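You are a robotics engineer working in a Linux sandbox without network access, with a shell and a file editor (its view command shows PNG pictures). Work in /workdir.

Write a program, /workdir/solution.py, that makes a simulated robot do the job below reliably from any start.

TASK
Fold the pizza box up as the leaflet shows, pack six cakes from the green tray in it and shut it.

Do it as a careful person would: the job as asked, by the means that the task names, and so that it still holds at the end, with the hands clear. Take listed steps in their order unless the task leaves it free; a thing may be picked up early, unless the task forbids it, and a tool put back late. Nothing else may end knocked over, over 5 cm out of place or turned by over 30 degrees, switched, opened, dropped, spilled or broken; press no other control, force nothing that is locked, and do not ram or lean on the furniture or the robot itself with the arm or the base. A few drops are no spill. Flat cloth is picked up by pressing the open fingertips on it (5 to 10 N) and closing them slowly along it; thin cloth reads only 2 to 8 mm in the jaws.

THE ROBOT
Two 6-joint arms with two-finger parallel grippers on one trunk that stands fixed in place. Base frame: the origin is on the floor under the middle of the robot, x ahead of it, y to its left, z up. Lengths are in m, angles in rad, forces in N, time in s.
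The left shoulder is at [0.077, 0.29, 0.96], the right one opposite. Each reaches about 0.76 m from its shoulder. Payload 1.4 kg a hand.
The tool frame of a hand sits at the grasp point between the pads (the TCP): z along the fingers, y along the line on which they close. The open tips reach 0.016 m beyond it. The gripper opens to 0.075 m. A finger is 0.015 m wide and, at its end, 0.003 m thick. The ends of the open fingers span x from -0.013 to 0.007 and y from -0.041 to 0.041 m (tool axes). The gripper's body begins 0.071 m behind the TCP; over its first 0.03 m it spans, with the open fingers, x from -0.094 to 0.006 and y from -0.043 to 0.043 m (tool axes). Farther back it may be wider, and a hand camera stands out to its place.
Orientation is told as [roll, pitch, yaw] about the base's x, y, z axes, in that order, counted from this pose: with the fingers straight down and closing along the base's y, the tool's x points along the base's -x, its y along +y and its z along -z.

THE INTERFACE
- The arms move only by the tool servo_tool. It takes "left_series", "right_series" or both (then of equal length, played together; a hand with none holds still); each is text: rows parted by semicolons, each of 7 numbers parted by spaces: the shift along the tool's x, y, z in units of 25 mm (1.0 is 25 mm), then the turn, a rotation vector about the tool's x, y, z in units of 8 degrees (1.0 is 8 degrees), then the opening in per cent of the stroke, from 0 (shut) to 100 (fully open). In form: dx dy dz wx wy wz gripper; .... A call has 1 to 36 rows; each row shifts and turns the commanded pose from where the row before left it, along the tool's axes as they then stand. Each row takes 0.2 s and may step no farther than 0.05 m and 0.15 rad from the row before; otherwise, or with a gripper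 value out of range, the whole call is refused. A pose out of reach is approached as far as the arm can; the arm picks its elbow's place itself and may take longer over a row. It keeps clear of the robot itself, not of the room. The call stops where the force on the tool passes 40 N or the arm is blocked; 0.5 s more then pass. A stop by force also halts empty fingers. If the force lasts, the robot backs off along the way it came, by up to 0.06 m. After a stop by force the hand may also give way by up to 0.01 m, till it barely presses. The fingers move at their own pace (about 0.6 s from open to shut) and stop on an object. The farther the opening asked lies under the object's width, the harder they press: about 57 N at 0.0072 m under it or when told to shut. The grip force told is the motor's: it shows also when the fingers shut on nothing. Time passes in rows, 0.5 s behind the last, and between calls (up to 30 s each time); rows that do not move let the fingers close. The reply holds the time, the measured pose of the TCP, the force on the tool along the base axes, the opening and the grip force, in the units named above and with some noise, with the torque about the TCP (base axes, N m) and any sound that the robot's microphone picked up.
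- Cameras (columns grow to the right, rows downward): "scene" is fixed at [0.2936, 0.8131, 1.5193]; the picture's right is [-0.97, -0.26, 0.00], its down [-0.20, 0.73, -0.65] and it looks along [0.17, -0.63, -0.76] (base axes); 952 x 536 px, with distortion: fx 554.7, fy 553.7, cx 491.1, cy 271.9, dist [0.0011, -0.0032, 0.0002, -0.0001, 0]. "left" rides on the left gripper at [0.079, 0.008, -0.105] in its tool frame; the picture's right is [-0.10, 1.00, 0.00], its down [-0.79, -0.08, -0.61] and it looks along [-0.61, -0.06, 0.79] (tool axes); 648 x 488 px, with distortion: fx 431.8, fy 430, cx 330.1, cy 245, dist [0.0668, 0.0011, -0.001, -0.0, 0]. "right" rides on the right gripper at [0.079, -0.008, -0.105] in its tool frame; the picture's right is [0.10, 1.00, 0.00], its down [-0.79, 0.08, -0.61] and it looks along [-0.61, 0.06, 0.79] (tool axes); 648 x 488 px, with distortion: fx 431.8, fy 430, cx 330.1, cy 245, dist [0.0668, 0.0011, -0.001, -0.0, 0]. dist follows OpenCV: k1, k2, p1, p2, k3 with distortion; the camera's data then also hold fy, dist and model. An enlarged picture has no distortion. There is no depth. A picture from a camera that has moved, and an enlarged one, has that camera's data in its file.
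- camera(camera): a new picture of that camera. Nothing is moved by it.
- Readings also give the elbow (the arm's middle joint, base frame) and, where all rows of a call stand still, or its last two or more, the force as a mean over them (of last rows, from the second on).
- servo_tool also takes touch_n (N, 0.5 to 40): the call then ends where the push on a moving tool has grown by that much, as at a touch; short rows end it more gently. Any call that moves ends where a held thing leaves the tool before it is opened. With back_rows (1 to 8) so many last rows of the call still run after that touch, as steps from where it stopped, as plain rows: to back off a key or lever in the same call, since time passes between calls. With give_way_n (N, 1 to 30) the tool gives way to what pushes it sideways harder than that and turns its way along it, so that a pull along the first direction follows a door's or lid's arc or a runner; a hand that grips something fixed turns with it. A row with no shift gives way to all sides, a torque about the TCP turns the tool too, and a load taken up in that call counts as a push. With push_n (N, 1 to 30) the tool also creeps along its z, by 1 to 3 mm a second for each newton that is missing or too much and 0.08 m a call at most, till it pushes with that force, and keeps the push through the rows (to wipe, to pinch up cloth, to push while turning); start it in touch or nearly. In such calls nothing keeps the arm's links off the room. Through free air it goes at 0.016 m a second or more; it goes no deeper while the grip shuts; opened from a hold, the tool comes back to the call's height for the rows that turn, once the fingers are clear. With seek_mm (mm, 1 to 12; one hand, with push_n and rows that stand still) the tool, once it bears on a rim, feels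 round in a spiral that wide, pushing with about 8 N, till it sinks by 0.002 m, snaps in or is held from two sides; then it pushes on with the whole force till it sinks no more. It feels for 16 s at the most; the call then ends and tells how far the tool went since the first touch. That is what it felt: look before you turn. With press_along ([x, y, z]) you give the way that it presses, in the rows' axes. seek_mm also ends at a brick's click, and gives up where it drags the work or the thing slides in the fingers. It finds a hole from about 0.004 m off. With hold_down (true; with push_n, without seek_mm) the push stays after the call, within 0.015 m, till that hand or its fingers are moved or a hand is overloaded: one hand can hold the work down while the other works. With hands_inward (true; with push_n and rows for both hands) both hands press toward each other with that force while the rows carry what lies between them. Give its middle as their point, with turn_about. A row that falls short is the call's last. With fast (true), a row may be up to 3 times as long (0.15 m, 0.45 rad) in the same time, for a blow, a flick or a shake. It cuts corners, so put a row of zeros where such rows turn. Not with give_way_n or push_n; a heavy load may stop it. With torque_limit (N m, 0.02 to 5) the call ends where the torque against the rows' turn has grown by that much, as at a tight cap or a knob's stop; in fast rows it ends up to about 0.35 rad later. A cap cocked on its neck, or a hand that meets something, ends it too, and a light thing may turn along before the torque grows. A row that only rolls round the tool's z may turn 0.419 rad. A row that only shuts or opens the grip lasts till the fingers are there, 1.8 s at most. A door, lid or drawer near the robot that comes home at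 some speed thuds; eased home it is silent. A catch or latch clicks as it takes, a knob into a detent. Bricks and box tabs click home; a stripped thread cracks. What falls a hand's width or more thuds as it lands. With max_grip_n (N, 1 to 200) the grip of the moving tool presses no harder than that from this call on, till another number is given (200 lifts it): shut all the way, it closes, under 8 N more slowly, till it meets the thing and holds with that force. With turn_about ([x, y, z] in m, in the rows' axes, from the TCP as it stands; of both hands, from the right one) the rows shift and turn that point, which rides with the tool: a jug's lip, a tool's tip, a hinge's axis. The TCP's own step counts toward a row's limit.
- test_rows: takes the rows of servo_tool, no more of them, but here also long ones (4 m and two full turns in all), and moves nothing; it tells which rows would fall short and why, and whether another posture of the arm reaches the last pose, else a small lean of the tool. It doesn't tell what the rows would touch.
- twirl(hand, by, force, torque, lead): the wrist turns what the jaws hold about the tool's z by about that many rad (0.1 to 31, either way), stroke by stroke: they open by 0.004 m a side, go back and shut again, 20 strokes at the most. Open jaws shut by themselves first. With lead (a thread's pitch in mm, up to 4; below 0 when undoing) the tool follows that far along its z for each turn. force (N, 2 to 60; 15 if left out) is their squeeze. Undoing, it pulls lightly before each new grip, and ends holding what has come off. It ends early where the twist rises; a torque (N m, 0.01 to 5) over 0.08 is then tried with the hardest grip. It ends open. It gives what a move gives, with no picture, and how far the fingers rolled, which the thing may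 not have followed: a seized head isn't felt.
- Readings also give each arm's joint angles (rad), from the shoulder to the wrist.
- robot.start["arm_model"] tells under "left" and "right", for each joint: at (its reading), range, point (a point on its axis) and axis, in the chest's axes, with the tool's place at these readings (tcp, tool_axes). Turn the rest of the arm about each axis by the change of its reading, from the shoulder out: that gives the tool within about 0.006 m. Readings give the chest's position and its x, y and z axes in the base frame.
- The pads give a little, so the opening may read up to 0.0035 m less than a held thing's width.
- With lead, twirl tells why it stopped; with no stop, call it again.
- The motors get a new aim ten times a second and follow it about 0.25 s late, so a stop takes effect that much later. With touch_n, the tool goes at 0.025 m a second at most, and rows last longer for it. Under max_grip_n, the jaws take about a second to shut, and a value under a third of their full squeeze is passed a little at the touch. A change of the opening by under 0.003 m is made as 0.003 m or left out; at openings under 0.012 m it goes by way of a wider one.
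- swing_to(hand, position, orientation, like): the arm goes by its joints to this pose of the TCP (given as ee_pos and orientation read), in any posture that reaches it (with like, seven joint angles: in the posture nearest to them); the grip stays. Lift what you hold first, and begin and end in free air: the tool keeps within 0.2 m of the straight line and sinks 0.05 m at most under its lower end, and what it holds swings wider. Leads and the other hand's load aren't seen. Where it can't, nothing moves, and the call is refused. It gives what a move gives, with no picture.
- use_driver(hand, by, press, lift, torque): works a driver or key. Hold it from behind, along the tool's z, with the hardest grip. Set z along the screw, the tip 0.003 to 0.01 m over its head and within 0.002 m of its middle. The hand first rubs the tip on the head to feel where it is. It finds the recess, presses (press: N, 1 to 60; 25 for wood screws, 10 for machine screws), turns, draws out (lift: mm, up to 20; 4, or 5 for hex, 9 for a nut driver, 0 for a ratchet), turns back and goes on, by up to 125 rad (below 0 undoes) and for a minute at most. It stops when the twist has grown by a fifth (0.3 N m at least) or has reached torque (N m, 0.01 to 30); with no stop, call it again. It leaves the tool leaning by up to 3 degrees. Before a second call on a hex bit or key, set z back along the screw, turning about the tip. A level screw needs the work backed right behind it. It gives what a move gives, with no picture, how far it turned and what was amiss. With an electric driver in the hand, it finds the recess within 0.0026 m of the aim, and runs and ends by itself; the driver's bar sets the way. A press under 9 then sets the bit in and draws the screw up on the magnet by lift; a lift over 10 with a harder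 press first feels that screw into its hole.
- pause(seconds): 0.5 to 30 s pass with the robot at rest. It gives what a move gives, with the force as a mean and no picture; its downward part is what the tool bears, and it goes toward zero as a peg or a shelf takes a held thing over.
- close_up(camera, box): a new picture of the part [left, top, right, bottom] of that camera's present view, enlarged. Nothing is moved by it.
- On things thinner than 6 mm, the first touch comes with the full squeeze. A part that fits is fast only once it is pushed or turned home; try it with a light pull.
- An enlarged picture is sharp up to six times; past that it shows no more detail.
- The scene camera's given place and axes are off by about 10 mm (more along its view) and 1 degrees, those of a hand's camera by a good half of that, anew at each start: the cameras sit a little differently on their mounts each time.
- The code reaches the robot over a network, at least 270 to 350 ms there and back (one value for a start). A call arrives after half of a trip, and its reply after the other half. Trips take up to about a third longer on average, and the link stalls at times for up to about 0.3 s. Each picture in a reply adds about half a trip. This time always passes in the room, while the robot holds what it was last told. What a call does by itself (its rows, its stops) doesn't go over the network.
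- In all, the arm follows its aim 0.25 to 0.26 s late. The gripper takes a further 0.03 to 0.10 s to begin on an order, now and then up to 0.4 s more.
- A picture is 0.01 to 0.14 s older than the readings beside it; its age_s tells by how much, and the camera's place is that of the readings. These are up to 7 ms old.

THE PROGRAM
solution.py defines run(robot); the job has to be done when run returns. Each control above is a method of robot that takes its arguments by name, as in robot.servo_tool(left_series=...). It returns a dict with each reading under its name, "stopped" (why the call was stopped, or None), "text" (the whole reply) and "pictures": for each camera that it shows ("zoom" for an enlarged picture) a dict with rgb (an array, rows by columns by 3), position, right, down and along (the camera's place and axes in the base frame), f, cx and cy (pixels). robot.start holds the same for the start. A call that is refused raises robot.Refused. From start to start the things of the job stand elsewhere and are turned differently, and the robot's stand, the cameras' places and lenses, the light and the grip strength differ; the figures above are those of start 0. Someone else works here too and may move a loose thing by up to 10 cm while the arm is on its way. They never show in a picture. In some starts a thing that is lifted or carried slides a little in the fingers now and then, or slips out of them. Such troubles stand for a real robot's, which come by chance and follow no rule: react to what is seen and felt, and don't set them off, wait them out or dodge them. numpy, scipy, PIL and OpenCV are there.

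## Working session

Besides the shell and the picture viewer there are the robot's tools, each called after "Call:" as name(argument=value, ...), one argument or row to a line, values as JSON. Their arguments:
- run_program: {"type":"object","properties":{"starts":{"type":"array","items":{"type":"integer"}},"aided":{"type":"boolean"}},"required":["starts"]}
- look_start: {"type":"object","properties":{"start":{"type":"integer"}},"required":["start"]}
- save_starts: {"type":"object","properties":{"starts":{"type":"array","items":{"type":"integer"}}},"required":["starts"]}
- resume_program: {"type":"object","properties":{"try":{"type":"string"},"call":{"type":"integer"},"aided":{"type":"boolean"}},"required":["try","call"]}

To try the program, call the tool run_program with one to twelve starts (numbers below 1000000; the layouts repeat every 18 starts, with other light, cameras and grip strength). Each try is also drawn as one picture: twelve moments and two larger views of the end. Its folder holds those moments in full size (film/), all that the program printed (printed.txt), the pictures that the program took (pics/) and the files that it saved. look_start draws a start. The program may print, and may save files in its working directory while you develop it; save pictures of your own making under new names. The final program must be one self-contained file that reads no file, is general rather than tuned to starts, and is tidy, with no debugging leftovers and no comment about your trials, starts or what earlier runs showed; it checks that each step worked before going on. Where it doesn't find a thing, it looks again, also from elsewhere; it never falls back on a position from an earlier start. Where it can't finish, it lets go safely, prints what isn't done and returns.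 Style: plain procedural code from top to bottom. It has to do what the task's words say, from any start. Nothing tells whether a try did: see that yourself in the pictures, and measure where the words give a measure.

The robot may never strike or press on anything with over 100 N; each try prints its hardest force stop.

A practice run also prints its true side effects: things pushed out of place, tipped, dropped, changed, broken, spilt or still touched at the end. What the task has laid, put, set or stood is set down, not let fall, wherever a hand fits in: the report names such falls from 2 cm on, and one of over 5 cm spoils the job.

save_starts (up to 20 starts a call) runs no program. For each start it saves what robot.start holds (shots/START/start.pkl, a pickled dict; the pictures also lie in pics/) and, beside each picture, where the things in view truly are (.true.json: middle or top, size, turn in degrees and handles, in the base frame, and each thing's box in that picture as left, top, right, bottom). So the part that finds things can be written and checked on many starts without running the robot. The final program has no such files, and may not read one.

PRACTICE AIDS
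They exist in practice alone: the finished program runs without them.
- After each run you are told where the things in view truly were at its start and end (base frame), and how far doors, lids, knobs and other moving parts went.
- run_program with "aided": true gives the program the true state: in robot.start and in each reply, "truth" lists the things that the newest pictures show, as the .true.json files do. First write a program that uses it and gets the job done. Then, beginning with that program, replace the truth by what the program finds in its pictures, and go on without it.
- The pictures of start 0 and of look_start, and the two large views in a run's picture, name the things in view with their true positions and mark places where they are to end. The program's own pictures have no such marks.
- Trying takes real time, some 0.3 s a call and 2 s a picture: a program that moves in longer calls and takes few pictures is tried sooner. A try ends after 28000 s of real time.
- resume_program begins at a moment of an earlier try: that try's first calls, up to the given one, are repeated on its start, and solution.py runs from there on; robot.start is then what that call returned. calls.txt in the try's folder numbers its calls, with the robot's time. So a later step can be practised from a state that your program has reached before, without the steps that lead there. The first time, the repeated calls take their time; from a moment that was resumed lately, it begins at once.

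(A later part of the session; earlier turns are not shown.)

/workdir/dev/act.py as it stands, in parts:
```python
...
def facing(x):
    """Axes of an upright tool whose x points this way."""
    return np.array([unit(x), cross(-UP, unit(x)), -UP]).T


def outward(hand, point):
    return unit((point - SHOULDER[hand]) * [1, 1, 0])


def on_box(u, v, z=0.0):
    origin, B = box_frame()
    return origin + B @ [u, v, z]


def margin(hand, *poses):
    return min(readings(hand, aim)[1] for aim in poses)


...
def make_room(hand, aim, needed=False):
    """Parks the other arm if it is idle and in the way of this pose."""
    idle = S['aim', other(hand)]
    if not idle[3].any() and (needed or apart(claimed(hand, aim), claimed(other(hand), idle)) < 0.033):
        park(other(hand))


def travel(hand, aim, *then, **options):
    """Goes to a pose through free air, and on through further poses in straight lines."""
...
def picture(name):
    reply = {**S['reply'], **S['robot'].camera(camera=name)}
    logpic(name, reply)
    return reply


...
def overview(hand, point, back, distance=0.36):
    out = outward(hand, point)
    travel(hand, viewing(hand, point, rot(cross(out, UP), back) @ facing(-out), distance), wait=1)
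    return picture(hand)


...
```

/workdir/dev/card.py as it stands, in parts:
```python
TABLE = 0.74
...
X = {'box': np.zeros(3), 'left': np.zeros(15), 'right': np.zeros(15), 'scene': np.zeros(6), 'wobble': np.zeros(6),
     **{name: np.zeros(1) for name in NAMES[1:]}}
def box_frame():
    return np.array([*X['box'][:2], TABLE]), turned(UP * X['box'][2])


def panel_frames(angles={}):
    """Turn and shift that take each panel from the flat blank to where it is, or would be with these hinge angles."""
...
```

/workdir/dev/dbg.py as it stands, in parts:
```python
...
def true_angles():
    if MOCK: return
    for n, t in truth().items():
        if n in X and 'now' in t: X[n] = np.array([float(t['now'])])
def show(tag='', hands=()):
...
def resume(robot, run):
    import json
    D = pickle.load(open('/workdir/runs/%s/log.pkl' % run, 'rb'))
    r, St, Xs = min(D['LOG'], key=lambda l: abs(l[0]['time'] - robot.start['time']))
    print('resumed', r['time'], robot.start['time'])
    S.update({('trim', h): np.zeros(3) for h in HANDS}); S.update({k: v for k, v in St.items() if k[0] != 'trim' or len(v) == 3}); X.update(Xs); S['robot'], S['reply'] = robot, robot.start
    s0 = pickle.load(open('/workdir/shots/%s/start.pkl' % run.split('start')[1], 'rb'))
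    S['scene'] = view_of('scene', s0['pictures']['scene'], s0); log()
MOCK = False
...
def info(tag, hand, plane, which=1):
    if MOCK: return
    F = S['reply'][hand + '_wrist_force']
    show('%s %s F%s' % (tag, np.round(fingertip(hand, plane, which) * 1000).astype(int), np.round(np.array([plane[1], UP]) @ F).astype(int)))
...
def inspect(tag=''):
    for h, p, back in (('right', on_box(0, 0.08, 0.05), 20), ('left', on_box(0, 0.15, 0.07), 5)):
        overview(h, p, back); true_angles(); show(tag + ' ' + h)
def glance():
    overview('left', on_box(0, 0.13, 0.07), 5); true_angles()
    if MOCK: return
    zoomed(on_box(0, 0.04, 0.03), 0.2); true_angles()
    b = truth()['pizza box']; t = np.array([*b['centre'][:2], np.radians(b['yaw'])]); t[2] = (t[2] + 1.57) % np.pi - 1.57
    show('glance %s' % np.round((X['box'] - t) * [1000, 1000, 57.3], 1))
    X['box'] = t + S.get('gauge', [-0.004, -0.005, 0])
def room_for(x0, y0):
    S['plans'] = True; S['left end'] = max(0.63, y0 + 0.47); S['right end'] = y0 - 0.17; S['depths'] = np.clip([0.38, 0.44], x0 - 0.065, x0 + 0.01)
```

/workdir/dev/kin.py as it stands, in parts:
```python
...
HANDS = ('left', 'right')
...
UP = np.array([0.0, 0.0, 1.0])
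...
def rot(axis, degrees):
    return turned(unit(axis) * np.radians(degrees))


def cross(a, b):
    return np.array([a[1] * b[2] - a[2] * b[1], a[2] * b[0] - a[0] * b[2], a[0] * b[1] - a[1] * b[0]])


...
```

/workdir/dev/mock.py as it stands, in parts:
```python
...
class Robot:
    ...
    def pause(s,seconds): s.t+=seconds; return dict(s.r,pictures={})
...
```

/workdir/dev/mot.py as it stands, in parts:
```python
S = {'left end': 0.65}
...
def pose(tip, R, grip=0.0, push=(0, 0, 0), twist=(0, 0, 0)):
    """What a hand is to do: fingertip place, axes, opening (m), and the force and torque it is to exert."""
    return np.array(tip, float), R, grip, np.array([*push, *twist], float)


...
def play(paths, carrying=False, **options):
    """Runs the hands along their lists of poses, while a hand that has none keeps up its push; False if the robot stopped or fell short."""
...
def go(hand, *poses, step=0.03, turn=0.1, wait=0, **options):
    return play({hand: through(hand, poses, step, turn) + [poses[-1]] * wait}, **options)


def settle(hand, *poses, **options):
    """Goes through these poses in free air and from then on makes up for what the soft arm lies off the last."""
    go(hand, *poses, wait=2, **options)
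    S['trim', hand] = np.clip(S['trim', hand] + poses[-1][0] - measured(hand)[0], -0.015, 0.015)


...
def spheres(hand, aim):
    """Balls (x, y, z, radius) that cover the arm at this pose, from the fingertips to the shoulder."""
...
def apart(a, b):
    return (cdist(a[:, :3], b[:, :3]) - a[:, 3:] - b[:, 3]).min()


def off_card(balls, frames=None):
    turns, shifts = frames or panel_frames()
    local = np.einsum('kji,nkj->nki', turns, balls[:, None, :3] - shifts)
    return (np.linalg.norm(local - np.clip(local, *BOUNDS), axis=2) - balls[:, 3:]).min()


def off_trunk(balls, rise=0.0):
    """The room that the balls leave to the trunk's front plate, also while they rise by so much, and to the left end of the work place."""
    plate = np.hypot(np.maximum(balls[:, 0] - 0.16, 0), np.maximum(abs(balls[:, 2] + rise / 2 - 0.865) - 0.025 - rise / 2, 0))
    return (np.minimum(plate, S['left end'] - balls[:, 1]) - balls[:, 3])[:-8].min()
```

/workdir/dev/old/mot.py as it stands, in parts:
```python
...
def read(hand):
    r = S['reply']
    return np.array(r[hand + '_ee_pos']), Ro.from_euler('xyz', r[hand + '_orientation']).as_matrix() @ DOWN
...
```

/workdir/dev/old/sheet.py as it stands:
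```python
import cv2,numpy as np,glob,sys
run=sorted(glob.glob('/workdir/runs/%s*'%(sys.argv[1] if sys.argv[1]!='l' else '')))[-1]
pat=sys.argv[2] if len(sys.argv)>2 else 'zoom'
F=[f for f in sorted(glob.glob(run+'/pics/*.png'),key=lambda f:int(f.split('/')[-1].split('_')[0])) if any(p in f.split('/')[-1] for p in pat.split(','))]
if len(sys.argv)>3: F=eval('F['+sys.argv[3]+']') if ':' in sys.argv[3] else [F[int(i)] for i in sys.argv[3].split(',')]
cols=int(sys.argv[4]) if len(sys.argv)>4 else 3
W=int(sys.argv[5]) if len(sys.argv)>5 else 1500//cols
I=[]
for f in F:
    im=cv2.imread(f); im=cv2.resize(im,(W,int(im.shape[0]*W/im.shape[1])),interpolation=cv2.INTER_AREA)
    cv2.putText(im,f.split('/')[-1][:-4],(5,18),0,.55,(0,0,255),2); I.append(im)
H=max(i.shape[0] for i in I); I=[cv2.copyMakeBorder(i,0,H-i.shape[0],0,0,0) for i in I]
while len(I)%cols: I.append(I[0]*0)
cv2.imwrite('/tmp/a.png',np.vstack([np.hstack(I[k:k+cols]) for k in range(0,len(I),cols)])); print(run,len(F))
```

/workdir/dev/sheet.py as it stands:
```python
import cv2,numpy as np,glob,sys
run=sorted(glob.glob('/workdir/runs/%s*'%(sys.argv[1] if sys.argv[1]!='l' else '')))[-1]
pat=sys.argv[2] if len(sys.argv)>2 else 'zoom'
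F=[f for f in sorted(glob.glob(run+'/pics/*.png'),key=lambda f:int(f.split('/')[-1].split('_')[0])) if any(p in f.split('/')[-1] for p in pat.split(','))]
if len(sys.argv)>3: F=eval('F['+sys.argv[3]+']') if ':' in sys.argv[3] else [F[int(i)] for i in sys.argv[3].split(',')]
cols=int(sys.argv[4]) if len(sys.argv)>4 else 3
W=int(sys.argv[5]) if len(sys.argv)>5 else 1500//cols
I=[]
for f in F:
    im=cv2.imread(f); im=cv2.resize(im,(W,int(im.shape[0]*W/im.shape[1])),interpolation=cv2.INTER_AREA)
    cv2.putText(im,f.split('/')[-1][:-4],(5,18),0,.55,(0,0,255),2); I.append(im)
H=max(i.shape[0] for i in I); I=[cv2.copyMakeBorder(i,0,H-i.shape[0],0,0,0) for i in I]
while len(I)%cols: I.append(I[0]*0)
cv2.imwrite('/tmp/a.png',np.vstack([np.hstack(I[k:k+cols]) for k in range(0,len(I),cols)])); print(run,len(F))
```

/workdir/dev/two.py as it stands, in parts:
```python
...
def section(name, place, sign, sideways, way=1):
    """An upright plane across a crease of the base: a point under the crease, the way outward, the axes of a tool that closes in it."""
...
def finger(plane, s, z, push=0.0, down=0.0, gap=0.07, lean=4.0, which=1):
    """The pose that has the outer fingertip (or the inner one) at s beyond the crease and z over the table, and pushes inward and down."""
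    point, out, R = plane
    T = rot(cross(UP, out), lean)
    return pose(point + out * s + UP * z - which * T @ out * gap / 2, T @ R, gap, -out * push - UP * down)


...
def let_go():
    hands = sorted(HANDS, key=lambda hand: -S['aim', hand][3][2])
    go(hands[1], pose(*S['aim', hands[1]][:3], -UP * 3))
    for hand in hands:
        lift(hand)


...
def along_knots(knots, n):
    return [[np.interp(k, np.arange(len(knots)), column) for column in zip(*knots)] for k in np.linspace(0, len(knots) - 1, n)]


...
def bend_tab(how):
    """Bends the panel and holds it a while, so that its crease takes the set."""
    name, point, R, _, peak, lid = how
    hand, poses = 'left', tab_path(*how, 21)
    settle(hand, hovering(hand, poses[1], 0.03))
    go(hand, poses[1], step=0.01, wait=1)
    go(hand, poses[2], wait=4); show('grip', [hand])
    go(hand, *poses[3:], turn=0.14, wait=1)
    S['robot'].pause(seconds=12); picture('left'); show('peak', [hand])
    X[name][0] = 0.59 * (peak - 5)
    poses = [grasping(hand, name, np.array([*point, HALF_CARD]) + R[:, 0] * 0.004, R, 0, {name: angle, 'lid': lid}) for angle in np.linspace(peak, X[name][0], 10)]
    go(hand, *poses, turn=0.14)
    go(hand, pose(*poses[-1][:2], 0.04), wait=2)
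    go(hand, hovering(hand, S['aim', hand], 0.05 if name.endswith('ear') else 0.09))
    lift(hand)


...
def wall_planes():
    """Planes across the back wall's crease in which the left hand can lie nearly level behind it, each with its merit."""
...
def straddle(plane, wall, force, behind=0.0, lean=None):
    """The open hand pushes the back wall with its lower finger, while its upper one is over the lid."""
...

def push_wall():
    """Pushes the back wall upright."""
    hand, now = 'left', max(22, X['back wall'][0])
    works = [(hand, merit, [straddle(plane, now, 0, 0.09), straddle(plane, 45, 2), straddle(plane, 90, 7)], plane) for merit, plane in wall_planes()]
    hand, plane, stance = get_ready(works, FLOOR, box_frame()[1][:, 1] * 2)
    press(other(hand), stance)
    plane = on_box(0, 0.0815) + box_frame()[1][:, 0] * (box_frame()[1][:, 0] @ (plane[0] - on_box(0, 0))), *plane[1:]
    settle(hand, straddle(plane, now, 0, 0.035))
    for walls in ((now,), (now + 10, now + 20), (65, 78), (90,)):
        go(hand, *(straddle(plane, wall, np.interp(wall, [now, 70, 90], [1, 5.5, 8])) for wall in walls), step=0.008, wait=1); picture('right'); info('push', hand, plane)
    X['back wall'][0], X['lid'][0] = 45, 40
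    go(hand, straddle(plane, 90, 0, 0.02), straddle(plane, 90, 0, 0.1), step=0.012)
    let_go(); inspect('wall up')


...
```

Call:
resume_program(
  try="066_start3",
  call=401,
  aided=true,
)

```text
start 3: the program ran to its end; ended at 1243 s after 110 calls; force stops 0; side effects: none; picture: runs/068_start3/film.png
truly, at the start (base frame, m): pizza box middle [0.435, 0.186, 0.741], turned 6.0 degrees; cake middle [0.452, -0.251, 0.758], turned -1.0 degrees; pizza box inside top [0.435, 0.188, 0.743], turned 6.0 degrees; cake middle [0.454, -0.173, 0.758], turned -1.0 degrees; cake middle [0.376, -0.093, 0.758], turned -1.0 degrees; cake middle [0.374, -0.171, 0.758], turned -1.0 degrees; cake middle [0.372, -0.249, 0.758], turned -1.0 degrees; cake middle [0.456, -0.095, 0.758], turned -1.0 degrees; green tray middle [0.414, -0.172, 0.747], turned -1.0 degrees; pizza box left front ear middle [0.32, 0.066, 0.741], turned to -0.0 degrees (shut 90.0, open 0.0); pizza box left side middle [0.308, 0.173, 0.741], turned to 0.0 degrees (shut 90.0, open 0.0); pizza box front wall middle [0.446, 0.08, 0.741], turned to -0.0 degrees (shut 90.0, open 0.0); pizza box wall top middle [0.449, 0.051, 0.741], turned to -0.0 degrees (shut 90.0, open 0.0); pizza box left back ear middle [0.297, 0.279, 0.741], turned to 0.0 degrees (shut 90.0, open 0.0); pizza box inner wall middle [0.452, 0.023, 0.741], turned to -0.0 degrees (shut 90.0, open 0.0); pizza box back wall middle [0.424, 0.293, 0.741], turned to -0.0 degrees (shut 90.0, open 0.0)
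truly, at the end (base frame, m): pizza box middle [0.444, 0.117, 0.741], turned 8.0 degrees; cake middle [0.452, -0.251, 0.758], turned -1.0 degrees; cake middle [0.454, -0.173, 0.758], turned -1.0 degrees; cake middle [0.403, -0.106, 0.758], turned 0.0 degrees; cake middle [0.374, -0.171, 0.758], turned -1.0 degrees; cake middle [0.372, -0.249, 0.758], turned -1.0 degrees; cake middle [0.456, -0.095, 0.758], turned -1.0 degrees; pizza box lid middle [0.44, 0.145, 0.839], turned to 60.5 degrees (shut 90.0, open 0.0); pizza box left lid wing middle [0.347, 0.117, 0.825], turned to 91.6 degrees (shut 90.0, open 0.0); green tray middle [0.414, -0.172, 0.747], turned -1.0 degrees; pizza box lid flap middle [0.452, 0.064, 0.889], turned to 27.7 degrees (shut 90.0, open 0.0); pizza box left back ear middle [0.362, 0.185, 0.766], turned to 89.5 degrees (shut 90.0, open 0.0); pizza box back wall middle [0.433, 0.202, 0.767], turned to 82.1 degrees (shut 90.0, open 0.0); pizza box right lid wing middle [0.539, 0.144, 0.825], turned to 88.7 degrees (shut 90.0, open 0.0); pizza box left side middle [0.344, 0.104, 0.767], turned to 91.1 degrees (shut 90.0, open 0.0); pizza box wall top middle [0.455, 0.04, 0.793], turned to 82.8 degrees (shut 90.0, open 0.0)
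truly, parts that move: pizza box left front ear turns from 90 (shut) to 0 (open) degrees: -0 at the start, -0 to 89.6 on the way, 89.6 at the end; pizza box left side turns from 90 (shut) to 0 (open) degrees: 0 at the start, 0 to 91.3 on the way, 91.1 at the end; pizza box front wall turns from 90 (shut) to 0 (open) degrees: -0 at the start, -0 to 90.5 on the way, 89.5 at the end; pizza box wall top turns from 90 (shut) to 0 (open) degrees: -0 at the start, -0 to 87 on the way, 82.8 at the end; pizza box left back ear turns from 90 (shut) to 0 (open) degrees: 0 at the start, 0 to 93.2 on the way, 89.5 at the end; pizza box inner wall turns from 90 (shut) to 0 (open) degrees: -0 at the start, -0 to 96.3 on the way, 96.3 at the end; pizza box back wall turns from 90 (shut) to 0 (open) degrees: -0 at the start, -0 to 90.6 on the way, 82.1 at the end; pizza box lid flap turns from 90 (shut) to 0 (open) degrees: -0.9 at the start, -10.6 to 107.3 on the way, 27.7 at the end
FE=90 WT=87 IW=92 FW=89 NS=91 FFE=90 NBE=92
taken (-0.06, -1, 10) t=1012 box 424,121,5/0 IW=94 | [-61 -79  23] d[-1 -1 -4] r[0 0 0] F[-1  0  1] g9
moved t=1017 box 386,152,60/0  | [-60 -78  21] d[ 0  0 -6] r[0 1 0] F[-3  0  8] g9
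plan left [0.38, 0.145, 60.0, 0.0, 157.0, 41.8, -8.0] m0.19 | hold [-60 -78] lean10 m0.16 apart76 card-4 F-8
glance [-6.  -6.6  0. ] t=1020 FS=89
grip t=1034 FW=2 L=48 | [124 123 155] d[ 0  1 -1] r[ 0 -1 -1] F[0 1 2] g3
peak t=1040 FW=150 LF=-10 L=45 | [ 73 116 156] d[0 4 0] r[ 0 -1  1] F[ 1 -1  0] g4
look [-3.  -2.7 -0.6] [0.56 0.3 ] t=1073 box 387,153,61/0 WT=86 LF=-1 NW=92
taken (-0.06, -1, 40) t=1083 IW=95 | [-57 -79  31] d[ 3 -1  4] r[0 0 0] F[-1  1  1] g10
moved t=1090 box 440,119,2/0  | [-59 -77  29] d[1 1 2] r[0 0 0] F[-1 -2 10] g10
plan left [0.44, 0.11, 0.0, 0.0, 118.0, -0.7, 20.0] m0.22 | hold [-60 -78] lean40 m1.01 apart86 card-5 F-8
glance [ 0. -9. -2.] t=1092 
grip t=1103 L=50 FW=89 | [ 27 123 206] d[ 0 -2 -3] r[1 0 0] F[0 0 0] g3
peak t=1108 box 441,119,1/0 LF=107 L=36 | [ 25 204 146] d[-1 -4 -6] r[-1 -1 -1] F[-2  0  0] g3
flap right t=1137 box 440,120,2/0 LF=51 L=40 WT=84
flap left t=1143 BW=28 FBE=93
glance [-4. -6.  0.] t=1145 
  tight route left -7
touch [40 21] F[ 2 -1] t=1179 box 448,118,3/0 BW=49 L=63
shut [12 45] F[4 0] t=1182 box 446,126,4/0 BW=81 L=56
shut [ 5 46] F[10  1] t=1186 box 447,125,3/0 BW=91
shut [ 5 41] F[8 0] t=1190 box 446,125,4/1 NBE=93
shut [ 4 51] F[7 3] t=1194 box 449,122,2/3 LF=57 L=74
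shut [ 4 51] F[1 1] t=1197 box 448,122,2/3 
over t=1202 box 444,116,3/0 BW=86 L=77 NBE=92 FBE=91 | [-17  53  61] d[ 4 -2  3] r[ 1 -2  0] F[2 0 1] g75 | [  1 -83 129] d[1 0 3] r[0 0 0] F[-4 -1  1] g0
flap t=1206 box 443,111,3/0 LF=72 L=75 NBE=90 | [-19  48  64] d[ 2 -7  5] r[ 0 -2 -1] F[2 2 1] g75 | [ -3 -77  93] d[-3 -1 -3] r[0 1 0] F[-1 -3  1] g0
flap t=1209 box 446,119,3/0 LF=76 L=79 | [-15  50  63] d[ 6 -4  6] r[ 1 -2  0] F[-1  6  0] g75 | [  3 -67  85] d[ 3 -3  6] r[ 0  0 -1] F[-3 -9  4] g0
flap t=1213 box 446,122,4/0 LF=74 | [-14  42  66] d[  7 -11  14] r[-2 -2 -1] F[-2 10 10] g74 | [  4 -65  84] d[ 4  4 30] r[4 0 0] F[ -2 -10   8] g0
in t=1216 box 444,119,8/0 LF=48 L=86 BW=88 | [-15  35  61] d[  6 -18  10] r[-2 -2 -1] F[-3 -1  7] g74 | [ -3 -97  55] d[-3  0 -6] r[1 1 0] F[ 4  1 -1] g0
home t=1222 box 445,119,8/0 LF=9 L=91 | [-14  37  60] d[  7 -16   9] r[-2 -2 -1] F[ 0 -1  2] g75 | [ -4 -52  54] d[-4 -5 -1] r[-1  1  0] F[-3 -3 10] g0
shut right t=1234 box 444,117,8/0 LF=28 L=60
shut left t=1242 BW=82
```

```bash
cd /workdir; cat $(ls -d runs/* | tail -1)/printed.txt | cut -c1-200 | head -30
```

```text
resumed 993.1 993.1
look [-3.7 -3.3  0.1] [0.29 0.76] t=1002 box 426,118,4/0 NFE=90 WT=87 IW=92 FW=89 NS=91 FFE=90 NBE=92
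taken (-0.06, -1, 10) t=1012 box 424,121,5/0 IW=94 | [-61 -79  23] d[-1 -1 -4] r[0 0 0] F[-1  0  1] g9
moved t=1017 box 386,152,60/0  | [-60 -78  21] d[ 0  0 -6] r[0 1 0] F[-3  0  8] g9
plan left [0.38, 0.145, 60.0, 0.0, 157.0, 41.8, -8.0] m0.19 | hold [-60 -78] lean10 m0.16 apart76 card-4 F-8
glance [-6.  -6.6  0. ] t=1020 FS=89
grip t=1034 FW=2 L=48 | [124 123 155] d[ 0  1 -1] r[ 0 -1 -1] F[0 1 2] g3
peak t=1040 FW=150 LF=-10 L=45 | [ 73 116 156] d[0 4 0] r[ 0 -1  1] F[ 1 -1  0] g4
look [-3.  -2.7 -0.6] [0.56 0.3 ] t=1073 box 387,153,61/0 WT=86 LF=-1 NW=92
taken (-0.06, -1, 40) t=1083 IW=95 | [-57 -79  31] d[ 3 -1  4] r[0 0 0] F[-1  1  1] g10
moved t=1090 box 440,119,2/0  | [-59 -77  29] d[1 1 2] r[0 0 0] F[-1 -2 10] g10
plan left [0.44, 0.11, 0.0, 0.0, 118.0, -0.7, 20.0] m0.22 | hold [-60 -78] lean40 m1.01 apart86 card-5 F-8
glance [ 0. -9. -2.] t=1092 
grip t=1103 L=50 FW=89 | [ 27 123 206] d[ 0 -2 -3] r[1 0 0] F[0 0 0] g3
peak t=1108 box 441,119,1/0 LF=107 L=36 | [ 25 204 146] d[-1 -4 -6] r[-1 -1 -1] F[-2  0  0] g3
flap right t=1137 box 440,120,2/0 LF=51 L=40 WT=84
flap left t=1143 BW=28 FBE=93
glance [-4. -6.  0.] t=1145 
  tight route left -7
touch [40 21] F[ 2 -1] t=1179 box 448,118,3/0 BW=49 L=63
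shut [12 45] F[4 0] t=1182 box 446,126,4/0 BW=81 L=56
shut [ 5 46] F[10  1] t=1186 box 447,125,3/0 BW=91
shut [ 5 41] F[8 0] t=1190 box 446,125,4/1 NBE=93
shut [ 4 51] F[7 3] t=1194 box 449,122,2/3 LF=57 L=74
shut [ 4 51] F[1 1] t=1197 box 448,122,2/3 
over t=1202 box 444,116,3/0 BW=86 L=77 NBE=92 FBE=91 | [-17  53  61] d[ 4 -2  3] r[ 1 -2  0] F[2 0 1] g75 | [  1 -83 129] d[1 0 3] r[0 0 0] F[-4 -1  1] g0
flap t=1206 box 443,111,3/0 LF=72 L=75 NBE=90 | [-19  48  64] d[ 2 -7  5] r[ 0 -2 -1] F[2 2 1] g75 | [ -3 -77  93] d[-3 -1 -3] r[0 1 0] F[-1 -3  1] g0
flap t=1209 box 446,119,3/0 LF=76 L=79 | [-15  50  63] d[ 6 -4  6] r[ 1 -2  0] F[-1  6  0] g75 | [  3 -67  85] d[ 3 -3  6] r[ 0  0 -1] F[-3 -9  4] g0
flap t=1213 box 446,122,4/0 LF=74 | [-14  42  66] d[  7 -11  14] r[-2 -2 -1] F[-2 10 10] g74 | [  4 -65  84] d[ 4  4 30] r[4 0 0] F[ -2 -10   8] g0
in t=1216 box 444,119,8/0 LF=48 L=86 BW=88 | [-15  35  61] d[  6 -18  10] r[-2 -2 -1] F[-3 -1  7] g74 | [ -3 -97  55] d[-3  0 -6] r[1 1 0] F[ 4  1 -1] g0
```

```bash
cd /workdir; python3 dev/sheet.py 068 right,scene -24: 4 400
```

```text
/workdir/runs/068_start3 24
```

View /tmp/a.png

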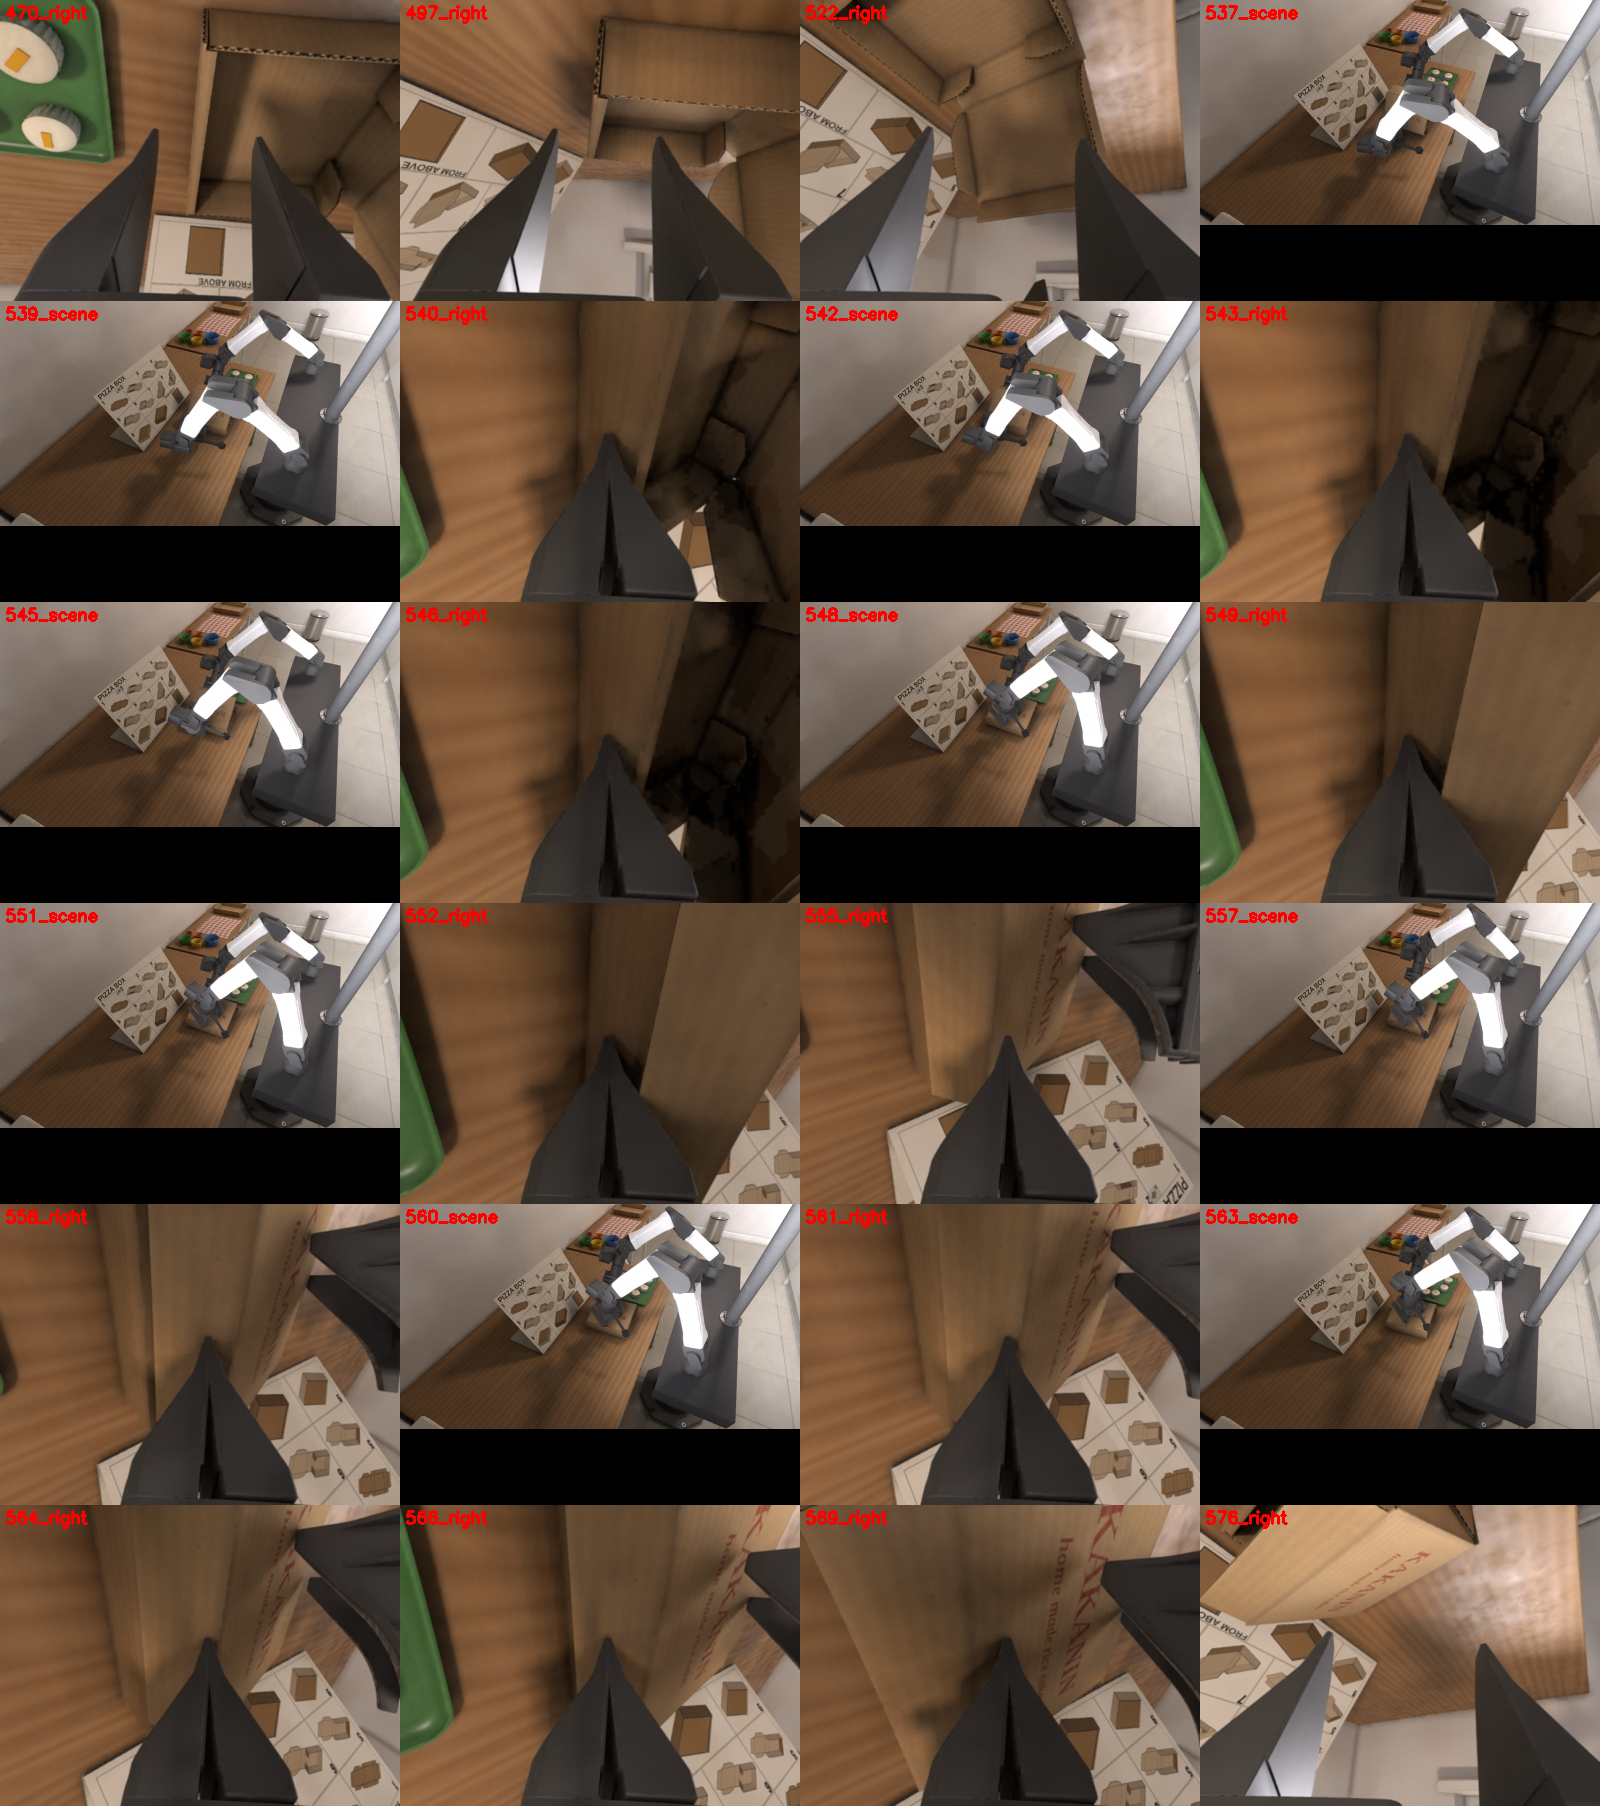

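```bash
cd /workdir && grep -n "" runs/068_start3/calls.txt | sed -n 516,532p | cut -c1-50; cat dev/see.py
```

```text
ARM_DOUBT = np.array([0.025, 0.015, 0.015, 0.04, 0.05, 0.08, 0.012, 0.012, 0.012, 0.005, 0.005, 0.005, 0.012, 0.012, 0.012])
SCENE_DOUBT = np.array([0.01, 0.01, 0.02, 0.018, 0.018, 0.018])
WOBBLE = np.array([0.001, 0.001, 0.001, 0.005, 0.005, 0.005])
BOX_DOUBT = np.array([0.05, 0.05, 0.3])
CUBE = np.array([(x, y, z) for x in (-1, 1) for y in (-1, 1) for z in (-1, 1)])
FINGER = np.array([(0.006, -0.001, 0.001), (0.006, 0.004, 0.001), (-0.012, 0.004, 0.001), (-0.012, -0.001, 0.001), (0.008, -0.003, -0.076),
                   (0.008, 0.027, -0.076), (-0.085, -0.003, -0.072), (-0.085, 0.02, -0.072), (0.008, 0.027, -0.065)])
FINGER_ENDS = np.array([(0.005, -0.0395, 0.0), (0.005, 0.0395, 0.0)])
FINGER_OUTLINES = [[(-50, 62), (-38, 48), (-6, 2), (0, 0), (6, 2), (12, 24), (13, 64)], [(-4, 66), (-8, 24), (-6, 3), (0, 0), (7, 3), (45, 51), (60, 64)]]


def read_pose(reply, hand):
    R = Rotation.from_euler('xyz', reply[hand + '_orientation']).as_matrix() @ DOWN
    return np.array(reply[hand + '_ee_pos']) + R @ TIP, R


def true_pose(hand, tip, R):
    tip, R = chain(hand, joints(hand, tip, R)[0] + X[hand][:6])[:2]
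    return tip + X[hand][6:9], R


def blot(view, points):
    hull = cv2.convexHull(np.clip(project(view, points), -9999, 9999).astype(np.int32))
    cv2.fillPoly(view['open'], [hull], 0)
    cv2.polylines(view['open'], [hull], True, 0, 16)


def view_of(name, picture, reply):
    """A picture with what is needed to place its camera, an image in which card is brighter than table, and a mask of the robot."""
    view = dict(picture, name=name, axes=np.array([picture['right'], picture['down'], picture['along']], float).T)
    view['logs'] = np.log(cv2.GaussianBlur(np.asarray(picture['rgb'], np.float32), (0, 0), 1.0) + 5)
    view['cardness'] = view['logs'] @ np.float32([-0.5, 1.0, 0.5])
    view['open'] = np.zeros(view['cardness'].shape, np.float32)
    view['open'][4:-4, 4:-4] = 1
    if name in HANDS:
        view['tool'] = read_pose(reply, name)
        view['open'][410:] = 0
    for hand in [name] if name in HANDS else HANDS:
        tip, R = true_pose(hand, *read_pose(reply, hand))
        for sign in (-1, 1):
            blot(view, tip + ((FINGER + [0, reply[hand + '_grip_width'] / 2, 0]) * [1, sign, 1]) @ R.T)
        if name == 'scene':
            blot(view, tip + (CUBE * [0.1, 0.075, 0.04] + [0, 0, -0.125]) @ R.T)
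            points = [*chain(hand, joints(hand, tip, R)[0])[2][1:5], tip + R @ [-0.044, 0, -0.12]]
                blot(view, np.vstack([a + CUBE * 0.037, b + CUBE * 0.037]))
    return view


def lens(view):
    """Place and axes of a view's camera under the present estimates."""
    position, axes = np.array(view['position'], float), view['axes']
    seat = X[view['name']][-6:] + X['wobble']
    position, axes = position + axes @ seat[:3], axes @ turned(seat[3:])
    if view['name'] in HANDS:
        tip, R = true_pose(view['name'], *view['tool'])
        change = R @ view['tool'][1].T
        position, axes = tip + change @ (position - view['tool'][0]), change @ axes
    return position, axes


def project(view, points):
    position, axes = lens(view)
    q = (points - position) @ axes
    xy = q[..., :2] / np.maximum(q[..., 2:], 0.01)
    k = view.get('dist', (0, 0))
    r2 = np.minimum((xy ** 2).sum(-1, keepdims=True), 2.0)
    return xy * (1 + k[0] * r2 + k[1] * r2 ** 2) * [view['f'], view.get('fy', view['f'])] + [view['cx'], view['cy']]


def sample(image, pixels):
    flat = np.clip(pixels, -9999, 9999).reshape(-1, pixels.shape[-2], 2).astype(np.float32)
    return cv2.remap(image, flat, None, cv2.INTER_LINEAR, borderMode=cv2.BORDER_REPLICATE).reshape(pixels.shape[:-1] + image.shape[2:])


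def visible_rim(view, panels=NAMES):
    """The rim points of these panels, on the face turned to the camera, that no other panel hides."""
    eye = lens(view)[0]
    turns, shifts = panel_frames()
    eyes = np.einsum('nji,nj->ni', turns, eye - shifts)
    keep = np.isin(RIM_PANEL, [NAMES.index(name) for name in panels])
    points, inward, panel = RIM[keep].copy(), RIM_INWARD[keep], RIM_PANEL[keep]
    points[:, 2] += np.sign(eyes[panel, 2] - HALF_CARD) * HALF_CARD
    world = placed(points, panel)
    seen = np.ones(len(points), bool)
    for k, name in enumerate(NAMES):
        local = (world - shifts[k]) @ turns[k]
        part = (HALF_CARD - local[:, 2]) / (eyes[k, 2] - local[:, 2] + 1e-9)
        seen &= ~((panel != k) & (part > 0) & (part < 1) & inside(PANELS[name][1], local + part[:, None] * (eyes[k] - local)))
    points, inward, panel, world = points[seen], inward[seen], panel[seen], world[seen]
    pixels = project(view, world)
    tangent = project(view, placed(points + np.cross(inward, UP) * 0.001, panel)) - pixels
    normal = tangent[:, ::-1] * [-1, 1] / (np.linalg.norm(tangent, axis=1, keepdims=True) + 1e-9)
    normal *= np.sign(((project(view, placed(points + inward * 0.001, panel)) - pixels) * normal).sum(1, keepdims=True))
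    return points, panel, pixels, normal


def edge_strength(view, pixels, normal, width=1.5):
    """How clearly the picture steps up to card along the normal at these pixels, from 0 to 1."""
    along = normal[..., ::-1] * [-2, 2]
    step = sum(sample(view['cardness'], pixels + normal * width + k * along) - sample(view['cardness'], pixels - normal * width + k * along)
               for k in (-1, 0, 1)) / 3
    step = np.maximum(step, 0)
    return step / (step + 0.15) * sample(view['open'], pixels)


def match(view, reach):
    """Pairs the visible rim points with the picture's edges within reach (pixels)."""
    points, panel, pixels, normal = visible_rim(view)
    if not len(points):
        return view, points, panel, pixels, normal, 0
    offsets = np.arange(-reach, reach + 0.1, 0.5)
    strength = edge_strength(view, pixels[:, None] + normal[:, None] * offsets[:, None], normal[:, None])
    best = (strength * np.exp(-0.5 * (offsets / reach) ** 2 * (reach > 4))).argmax(1)
    good = (strength[np.arange(len(best)), best] > 0.28) & (best > 0) & (best < len(offsets) - 1)
    expected = sample(view['open'], pixels[None]).sum()
    return view, points[good], panel[good], (pixels + normal * offsets[best][:, None])[good], normal[good], expected


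def misfit(pairs):
    return np.concatenate([[]] + [((project(view, placed(points, panel)) - pixels) * normal).sum(1) for view, points, panel, pixels, normal, _ in pairs])


def solve(pairs, priors, scale=1.5, also=list):
    """Adjusts the estimates named in priors (name: (expected value, doubt)) to the paired points."""
    centre, doubt = (np.concatenate([np.broadcast_to(prior[k], X[name].shape) for name, prior in priors.items()]) for k in (0, 1))
    ends = np.cumsum([len(X[name]) for name in priors])[:-1]

    def residual(x):
        X.update(zip(priors, np.split(centre + x * doubt, ends)))
        error = misfit(pairs) / scale
        return np.concatenate([0.5 * np.sign(error) * np.sqrt(np.log1p(error ** 2)), x, also()])

    residual(least_squares(residual, (np.concatenate([X[name] for name in priors]) - centre) / doubt, max_nfev=12, xtol=1e-4).x)


def refine(views, doubts, reaches=(12, 7, 4, 3)):
    priors = {name: (X[name].copy(), doubt) for name, doubt in doubts.items()}
    for reach in reaches:
        solve([match(view, reach) for view in views], priors, max(1.2, reach / 3))


def support(view):
    """How many rim points lie on edges of the picture, and what part of those in view that is."""
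    pairs = match(view, 3)
    count = (np.abs(misfit([pairs])) < 2).sum()
    return count, count / max(pairs[-1], 1)


def search_box(view, shift, turn, step):
    """Puts the box where its rim fits the picture best, within this shift and turn."""
    points, panel, _, normal = visible_rim(view)
    pick = slice(None, None, 2)
    centre = box_frame()[0]
    world = placed(points, panel)[pick] - centre
    blur = np.clip(0.4 * step * view['f'] / np.linalg.norm(lens(view)[0] - centre), 1.5, 8)
    soft = cv2.GaussianBlur(view['cardness'], (0, 0), blur)
    slope = np.dstack(np.gradient(soft)[::-1]) * (2.5 * blur * view['open'][..., None])
    slope = (slope / (np.linalg.norm(slope, axis=2, keepdims=True) + 0.15)).astype(np.float32)
    steps = np.arange(-round(shift / step), round(shift / step) + 1) * step
    shifts = np.stack(np.meshgrid(steps, steps, [0.0]), -1).reshape(-1, 3)
    best = -1
    for angle in np.arange(-round(turn / step / 4), round(turn / step / 4) + 1) * step * 4:
        base = centre + world @ turned(UP * angle).T
        direction = normal[pick] @ turned(UP * angle)[:2, :2]
        score = np.maximum((sample(slope, project(view, base + shifts[:, None])) * direction).sum(-1), -0.1).sum(1)
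        if score.max() > best:
            best, change = score.max(), [*shifts[score.argmax()][:2], angle]
    X['box'] = X['box'] + change


def finger_pixels(hand, views):
    """Where the ends of the open fingers are in that hand's pictures."""
    slopes = [np.sqrt(sum((d ** 2).sum(2) for d in np.gradient(view['logs'], axis=(0, 1)))) for view in views]
    edges = sum(slope / (slope + 0.05) for slope in slopes).astype(np.float32)
    tip, R = true_pose(hand, *views[0]['tool'])
    sign = 1 if hand == 'left' else -1
    found = []
    for outline, (x, y) in zip(FINGER_OUTLINES[::sign], project(views[0], tip + FINGER_ENDS @ R.T).astype(int)):
        pattern = cv2.polylines(np.zeros((141, 141), np.float32), [np.int32(np.multiply(outline, [sign, 1]) + 70)], False, 1, 2)
        score = cv2.filter2D(edges, -1, pattern - cv2.GaussianBlur(pattern, (0, 0), 3))[y - 60:y + 61, x - 60:x + 61]
        found.append(np.add(cv2.minMaxLoc(score)[3], [x - 60, y - 60]))
    return np.array(found)


def calibrate(hand, replies, scene):
    """Finds the arm's errors from its pictures of its fingers and the box; returns the part of the rim points that agree."""
    views = [view_of(hand, reply['pictures'][hand], reply) for reply in replies]
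    ends = finger_pixels(hand, views)

    def fingers():
        tip, R = true_pose(hand, *views[0]['tool'])
        return (project(views[0], tip + FINGER_ENDS @ R.T) - ends).ravel() / 1.5

    priors = {hand: (0, ARM_DOUBT)}
    solve([], priors, also=fingers)
    views = [view_of(hand, reply['pictures'][hand], reply) for reply in replies]
    pairs = [match(scene, 3)] if scene else []
    if scene:
        priors.update(box=(X['box'].copy(), BOX_DOUBT), scene=(0, SCENE_DOUBT))
    for view in views:
        box = X['box']
        search_box(view, 0.04, 0.16, 0.005)
        refine([view], {'box': BOX_DOUBT, 'wobble': WOBBLE * 8}, (16, 10, 6, 3))
        if support(view)[1] > 0.6:
            pairs.append(match(view, 3))
        X['box'], X['wobble'] = box, np.zeros(6)
        for scale in (20, 3):
            solve(pairs, priors, scale, fingers)
    solve(pairs[:bool(scene)] + [match(view, 5) for view in views], priors, also=fingers)
    return np.mean([support(view)[1] for view in views])
```

```bash
cd /workdir && awk '$2>1136 && $2<1150' runs/068_start3/calls.txt && python3 - <<'EOF'
s=open('/workdir/dev/two.py').read()
a=s.index("def push_wall("); 
s=s[:a]+'''def holding_cake(hand, bottom, turn, lean, gap=0.0, rise=0.0, force=0.0):
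    """The pose at a cake that stands on this point; the fingers lean away from the shoulder, turned about the upright by `turn`."""
    way = rot(UP, turn) @ outward(hand, bottom)
    R = rot(cross(way, UP), lean) @ facing(-way)
    return pose(bottom + UP * (0.017 + rise) + R @ [0.003, 0, 0.008], R, gap, -UP * force)


def cake_grips(hand, bottom, others):
    """For each lean of the hand, the best turn at a cake's place, with its merit."""
    frames, found = panel_frames(), {}
    cakes = np.array([(*cake[:2], cake[2] + 0.01, 0.023) for cake in others] + [(0, 0, 9, 0)])
    for lean, turn in itertools.product(range(0, 37, 6), range(-90, 91, 15)):
        poses = [holding_cake(hand, bottom, turn, lean, 0.056, rise) for rise in (0, 0.08)]
        reach = margin(hand, *poses)
        if reach > 0.04:
            balls = spheres(hand, poses[0])
            room = min(off_card(balls[2:], frames), 0.008) + 0.5 * min(apart(balls, cakes), 0.006) + min(off_trunk(balls, 0.08), 0.02)
            found[lean] = max(found.get(lean, (-9,)), (0.2 * min(reach, 0.15) + 8 * room - 0.0004 * lean - 0.00005 * abs(turn), turn))
    return found


def pack_cake(cakes, packed, slot):
    """Carries the cake that suits best to this place in the box."""
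    options = []
    for hand in HANDS:
        there = cake_grips(hand, slot, packed)
        for k, cake in enumerate(cakes):
            here = cake_grips(hand, cake, cakes[:k] + cakes[k + 1:])
            options += [(here[lean][0] + there[lean][0] + 0.02 * (hand == 'right') + 0.05 * cake[1], hand, k, lean, here[lean][1], there[lean][1]) for lean in here.keys() & there.keys()]
    merit, hand, k, lean, first, second = max(options); print('cake', round(merit, 3), hand, k, lean, first, second)
    travel(hand, holding_cake(hand, cakes[k], first, lean, 0.066, 0.08), wait=1)
    cake = find_cake(hand, cakes.pop(k))
    settle(hand, holding_cake(hand, cake, first, lean, 0.066, 0.035))
    go(hand, holding_cake(hand, cake, first, lean, 0.066), step=0.012, wait=1)
    go(hand, holding_cake(hand, cake, first, lean), max_grip_n=4); show('cake', [hand])
    make_room(hand, holding_cake(hand, slot, second, lean, 0, 0.075))
    go(hand, holding_cake(hand, cake, first, lean, 0, 0.075), holding_cake(hand, slot, second, lean, 0, 0.075), carrying=True)
    settle(hand, holding_cake(hand, slot, second, lean, 0, 0.034), step=0.015, carrying=True)
    go(hand, holding_cake(hand, slot, second, lean), holding_cake(hand, slot, second, lean, 0, 0, 1), step=0.008, wait=1, carrying=True); show('set', [hand])
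    go(hand, holding_cake(hand, slot, second, lean, 0.054), wait=2)
    go(hand, holding_cake(hand, slot, second, lean, 0.054, 0.08), step=0.02, max_grip_n=200); picture(hand); show_cakes()
    packed.append(slot)


def pack_cakes():
    cakes, packed = find_cakes(), []
    for v, u in itertools.product((0.034, -0.025), (0.056, 0, -0.056)):
        pack_cake(cakes, packed, on_box(u, v, 0.003))


def shut_lid():
    """The left hand pushes the back wall upright and the lid half down, so that its wings slip in before the back ears.
    The right one backs the box meanwhile, then bends the flap with one finger, keeps the lid down with the other, and tucks the flap in."""
    back = max(wall_planes(), key=lambda option: option[0])[1]
    fronts = [section('front wall', 0, sign, sideways) for sign in (-1, 1) for sideways in range(-24, 25, 6)]
    front = max(fronts, key=lambda plane: min(margin('right', finger(plane, 0, 0.03, 0, 0, 0, 38), finger(plane, 0.01, 0.15, 0, 0, 0.03, 55), finger(plane, -0.015, 0.056, 0, 0, 0.03, 55)), 0.25) - 0.2 * abs(plane[2][2, 0]))

    def backing(force, s=0.002, z=0.03):
        return finger(front, s, z, force, 0.25 * force, 0, 38)

    def tucking(s, z, push, down=0.0):
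        return finger(front, s, z, push, down, 0.032, 55)

    travel('right', backing(0, 0.03, 0.1))
    settle('right', backing(0, 0.012))
    now = max(22, X['back wall'][0])
    travel('left', straddle(back, now, 0, 0.13))
    settle('left', straddle(back, now, 0, 0.1))
    go('right', backing(0), step=0.006)
    for knots in ([(now, 0, 0.1, 70), (now, 0, 0.05, 72), (now, 1, 0, 74)], [(now, 1, 0, 74), (70, 4.5, 0, 75), (90, 8, 0, 70)], [(90, 8, 0, 70), (90, 8, 0, 46)]):
        knots = along_knots(knots, 12) + knots[-1:]
        play({'left': [straddle(back, *knot) for knot in knots], 'right': [backing(max(knot[1] - 1, 0)) for knot in knots]}); picture('right'); info('shut', 'left', back)
    S['robot'].pause(seconds=8)
    play({'left': [straddle(back, 90, force, 0, 46) for force in np.linspace(8, 0.5, 6)], 'right': [backing(force) for force in np.linspace(7, 0, 6)]}); info('eased', 'left', back)
    go('right', backing(0, 0.05, 0.04), tucking(0.05, 0.1, 0), tucking(0.02, 0.14, 0), step=0.015)
    settle('right', tucking(-0.003, 0.135, 0)); picture('right'); show('over', HANDS)
    for knots in ([(-0.003, 0.135, 0), (0, 0.092, 0)], [(0, 0.092, 0), (-0.008, 0.084, 4), (-0.017, 0.08, 8)], [(-0.017, 0.08, 8), (-0.015, 0.056, 8)]):
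        knots = along_knots(knots, 9) + knots[-1:]
        play({'right': [tucking(*knot) for knot in knots], 'left': [straddle(back, 90, 0.5 + knot[2], 0, 46) for knot in knots]}); picture('right'); show('flap', HANDS)
    go('right', tucking(-0.015, 0.056, 8, 2), wait=1); picture('right'); show('down', HANDS)
    knots = along_knots([(-0.015, 0.056, 8, 2), (-0.006, 0.057, 0, 1), (0.025, 0.062, 0, 0)], 10)
    play({'right': [tucking(*knot) for knot in knots], 'left': [straddle(back, 90, 0.5 + knot[2], 0, 46) for knot in knots]}); picture('right'); show('in', HANDS)
    go('right', backing(0, 0.025, 0.11), backing(0, -0.03, 0.11), step=0.02); picture('right'); show('above')
    go('right', finger(front, -0.03, 0.055, 0, 0, 0, 38), finger(front, -0.03, 0.055, 0, 6, 0, 38), step=0.006, wait=2); picture('right'); show('home', HANDS)
    S['robot'].pause(seconds=12)
    go('left', straddle(back, 90, 0, 0.03, 46))
    let_go()
    X['back wall'][0] = X['lid'][0] = X['lid flap'][0] = 90
    inspect('shut')
'''
s=s.replace("for angle in np.linspace(peak, X[name][0], 10)]","for angle in np.linspace(peak, X[name][0] + 8, 10)]")
open('/workdir/dev/two.py','w').write(s)
s=open('/workdir/dev/dbg.py').read()
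s+='''def true_cakes():
    return [np.array(t['centre']) - UP * 0.014 + S.get('gauge', [-0.004, -0.005, 0]) for t in S['reply'].get('truth', []) if t['name'] == 'cake']
def find_cakes():
    overview('right', np.array([0.42, -0.17, TABLE]), 10, 0.4)
    if MOCK: return [np.array([x, y, 0.744]) for x in (0.375, 0.454) for y in (-0.25, -0.172, -0.094)]
    print(len(true_cakes()), 'cakes'); return true_cakes()
def find_cake(hand, cake):
    picture(hand)
    return min(true_cakes() or [cake], key=lambda c: np.linalg.norm(c - cake))
def show_cakes():
    o, B = box_frame()
    print('cakes in', [tuple(int(x) for x in np.round(B.T @ (c - o) * 1000)) for c in true_cakes() if np.linalg.norm(c - o) < 0.12])
'''
open('/workdir/dev/dbg.py','w').write(s)
EOF
cat > dev/e33.py <<'EOF'


def run(robot):
    resume(robot, '068_start3'); true_angles(); room_for(0.435, 0.186)
    X['box'] = np.array([0.436, 0.114, np.radians(2)]); X['back wall'][0] = 28; X['lid'][0] = 40; X['lid flap'][0] = 51
    pack_cakes()
    glance()
    shut_lid()
EOF
```

```text
454 1136.8 s servo_tool
455 1137.3 s camera
456 1141.5 s servo_tool
457 1143.4 s servo_tool
458 1143.7 s camera
459 1145.2 s servo_tool
460 1145.5 s camera
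461 1146.1 s close_up
462 1149.9 s servo_tool
```

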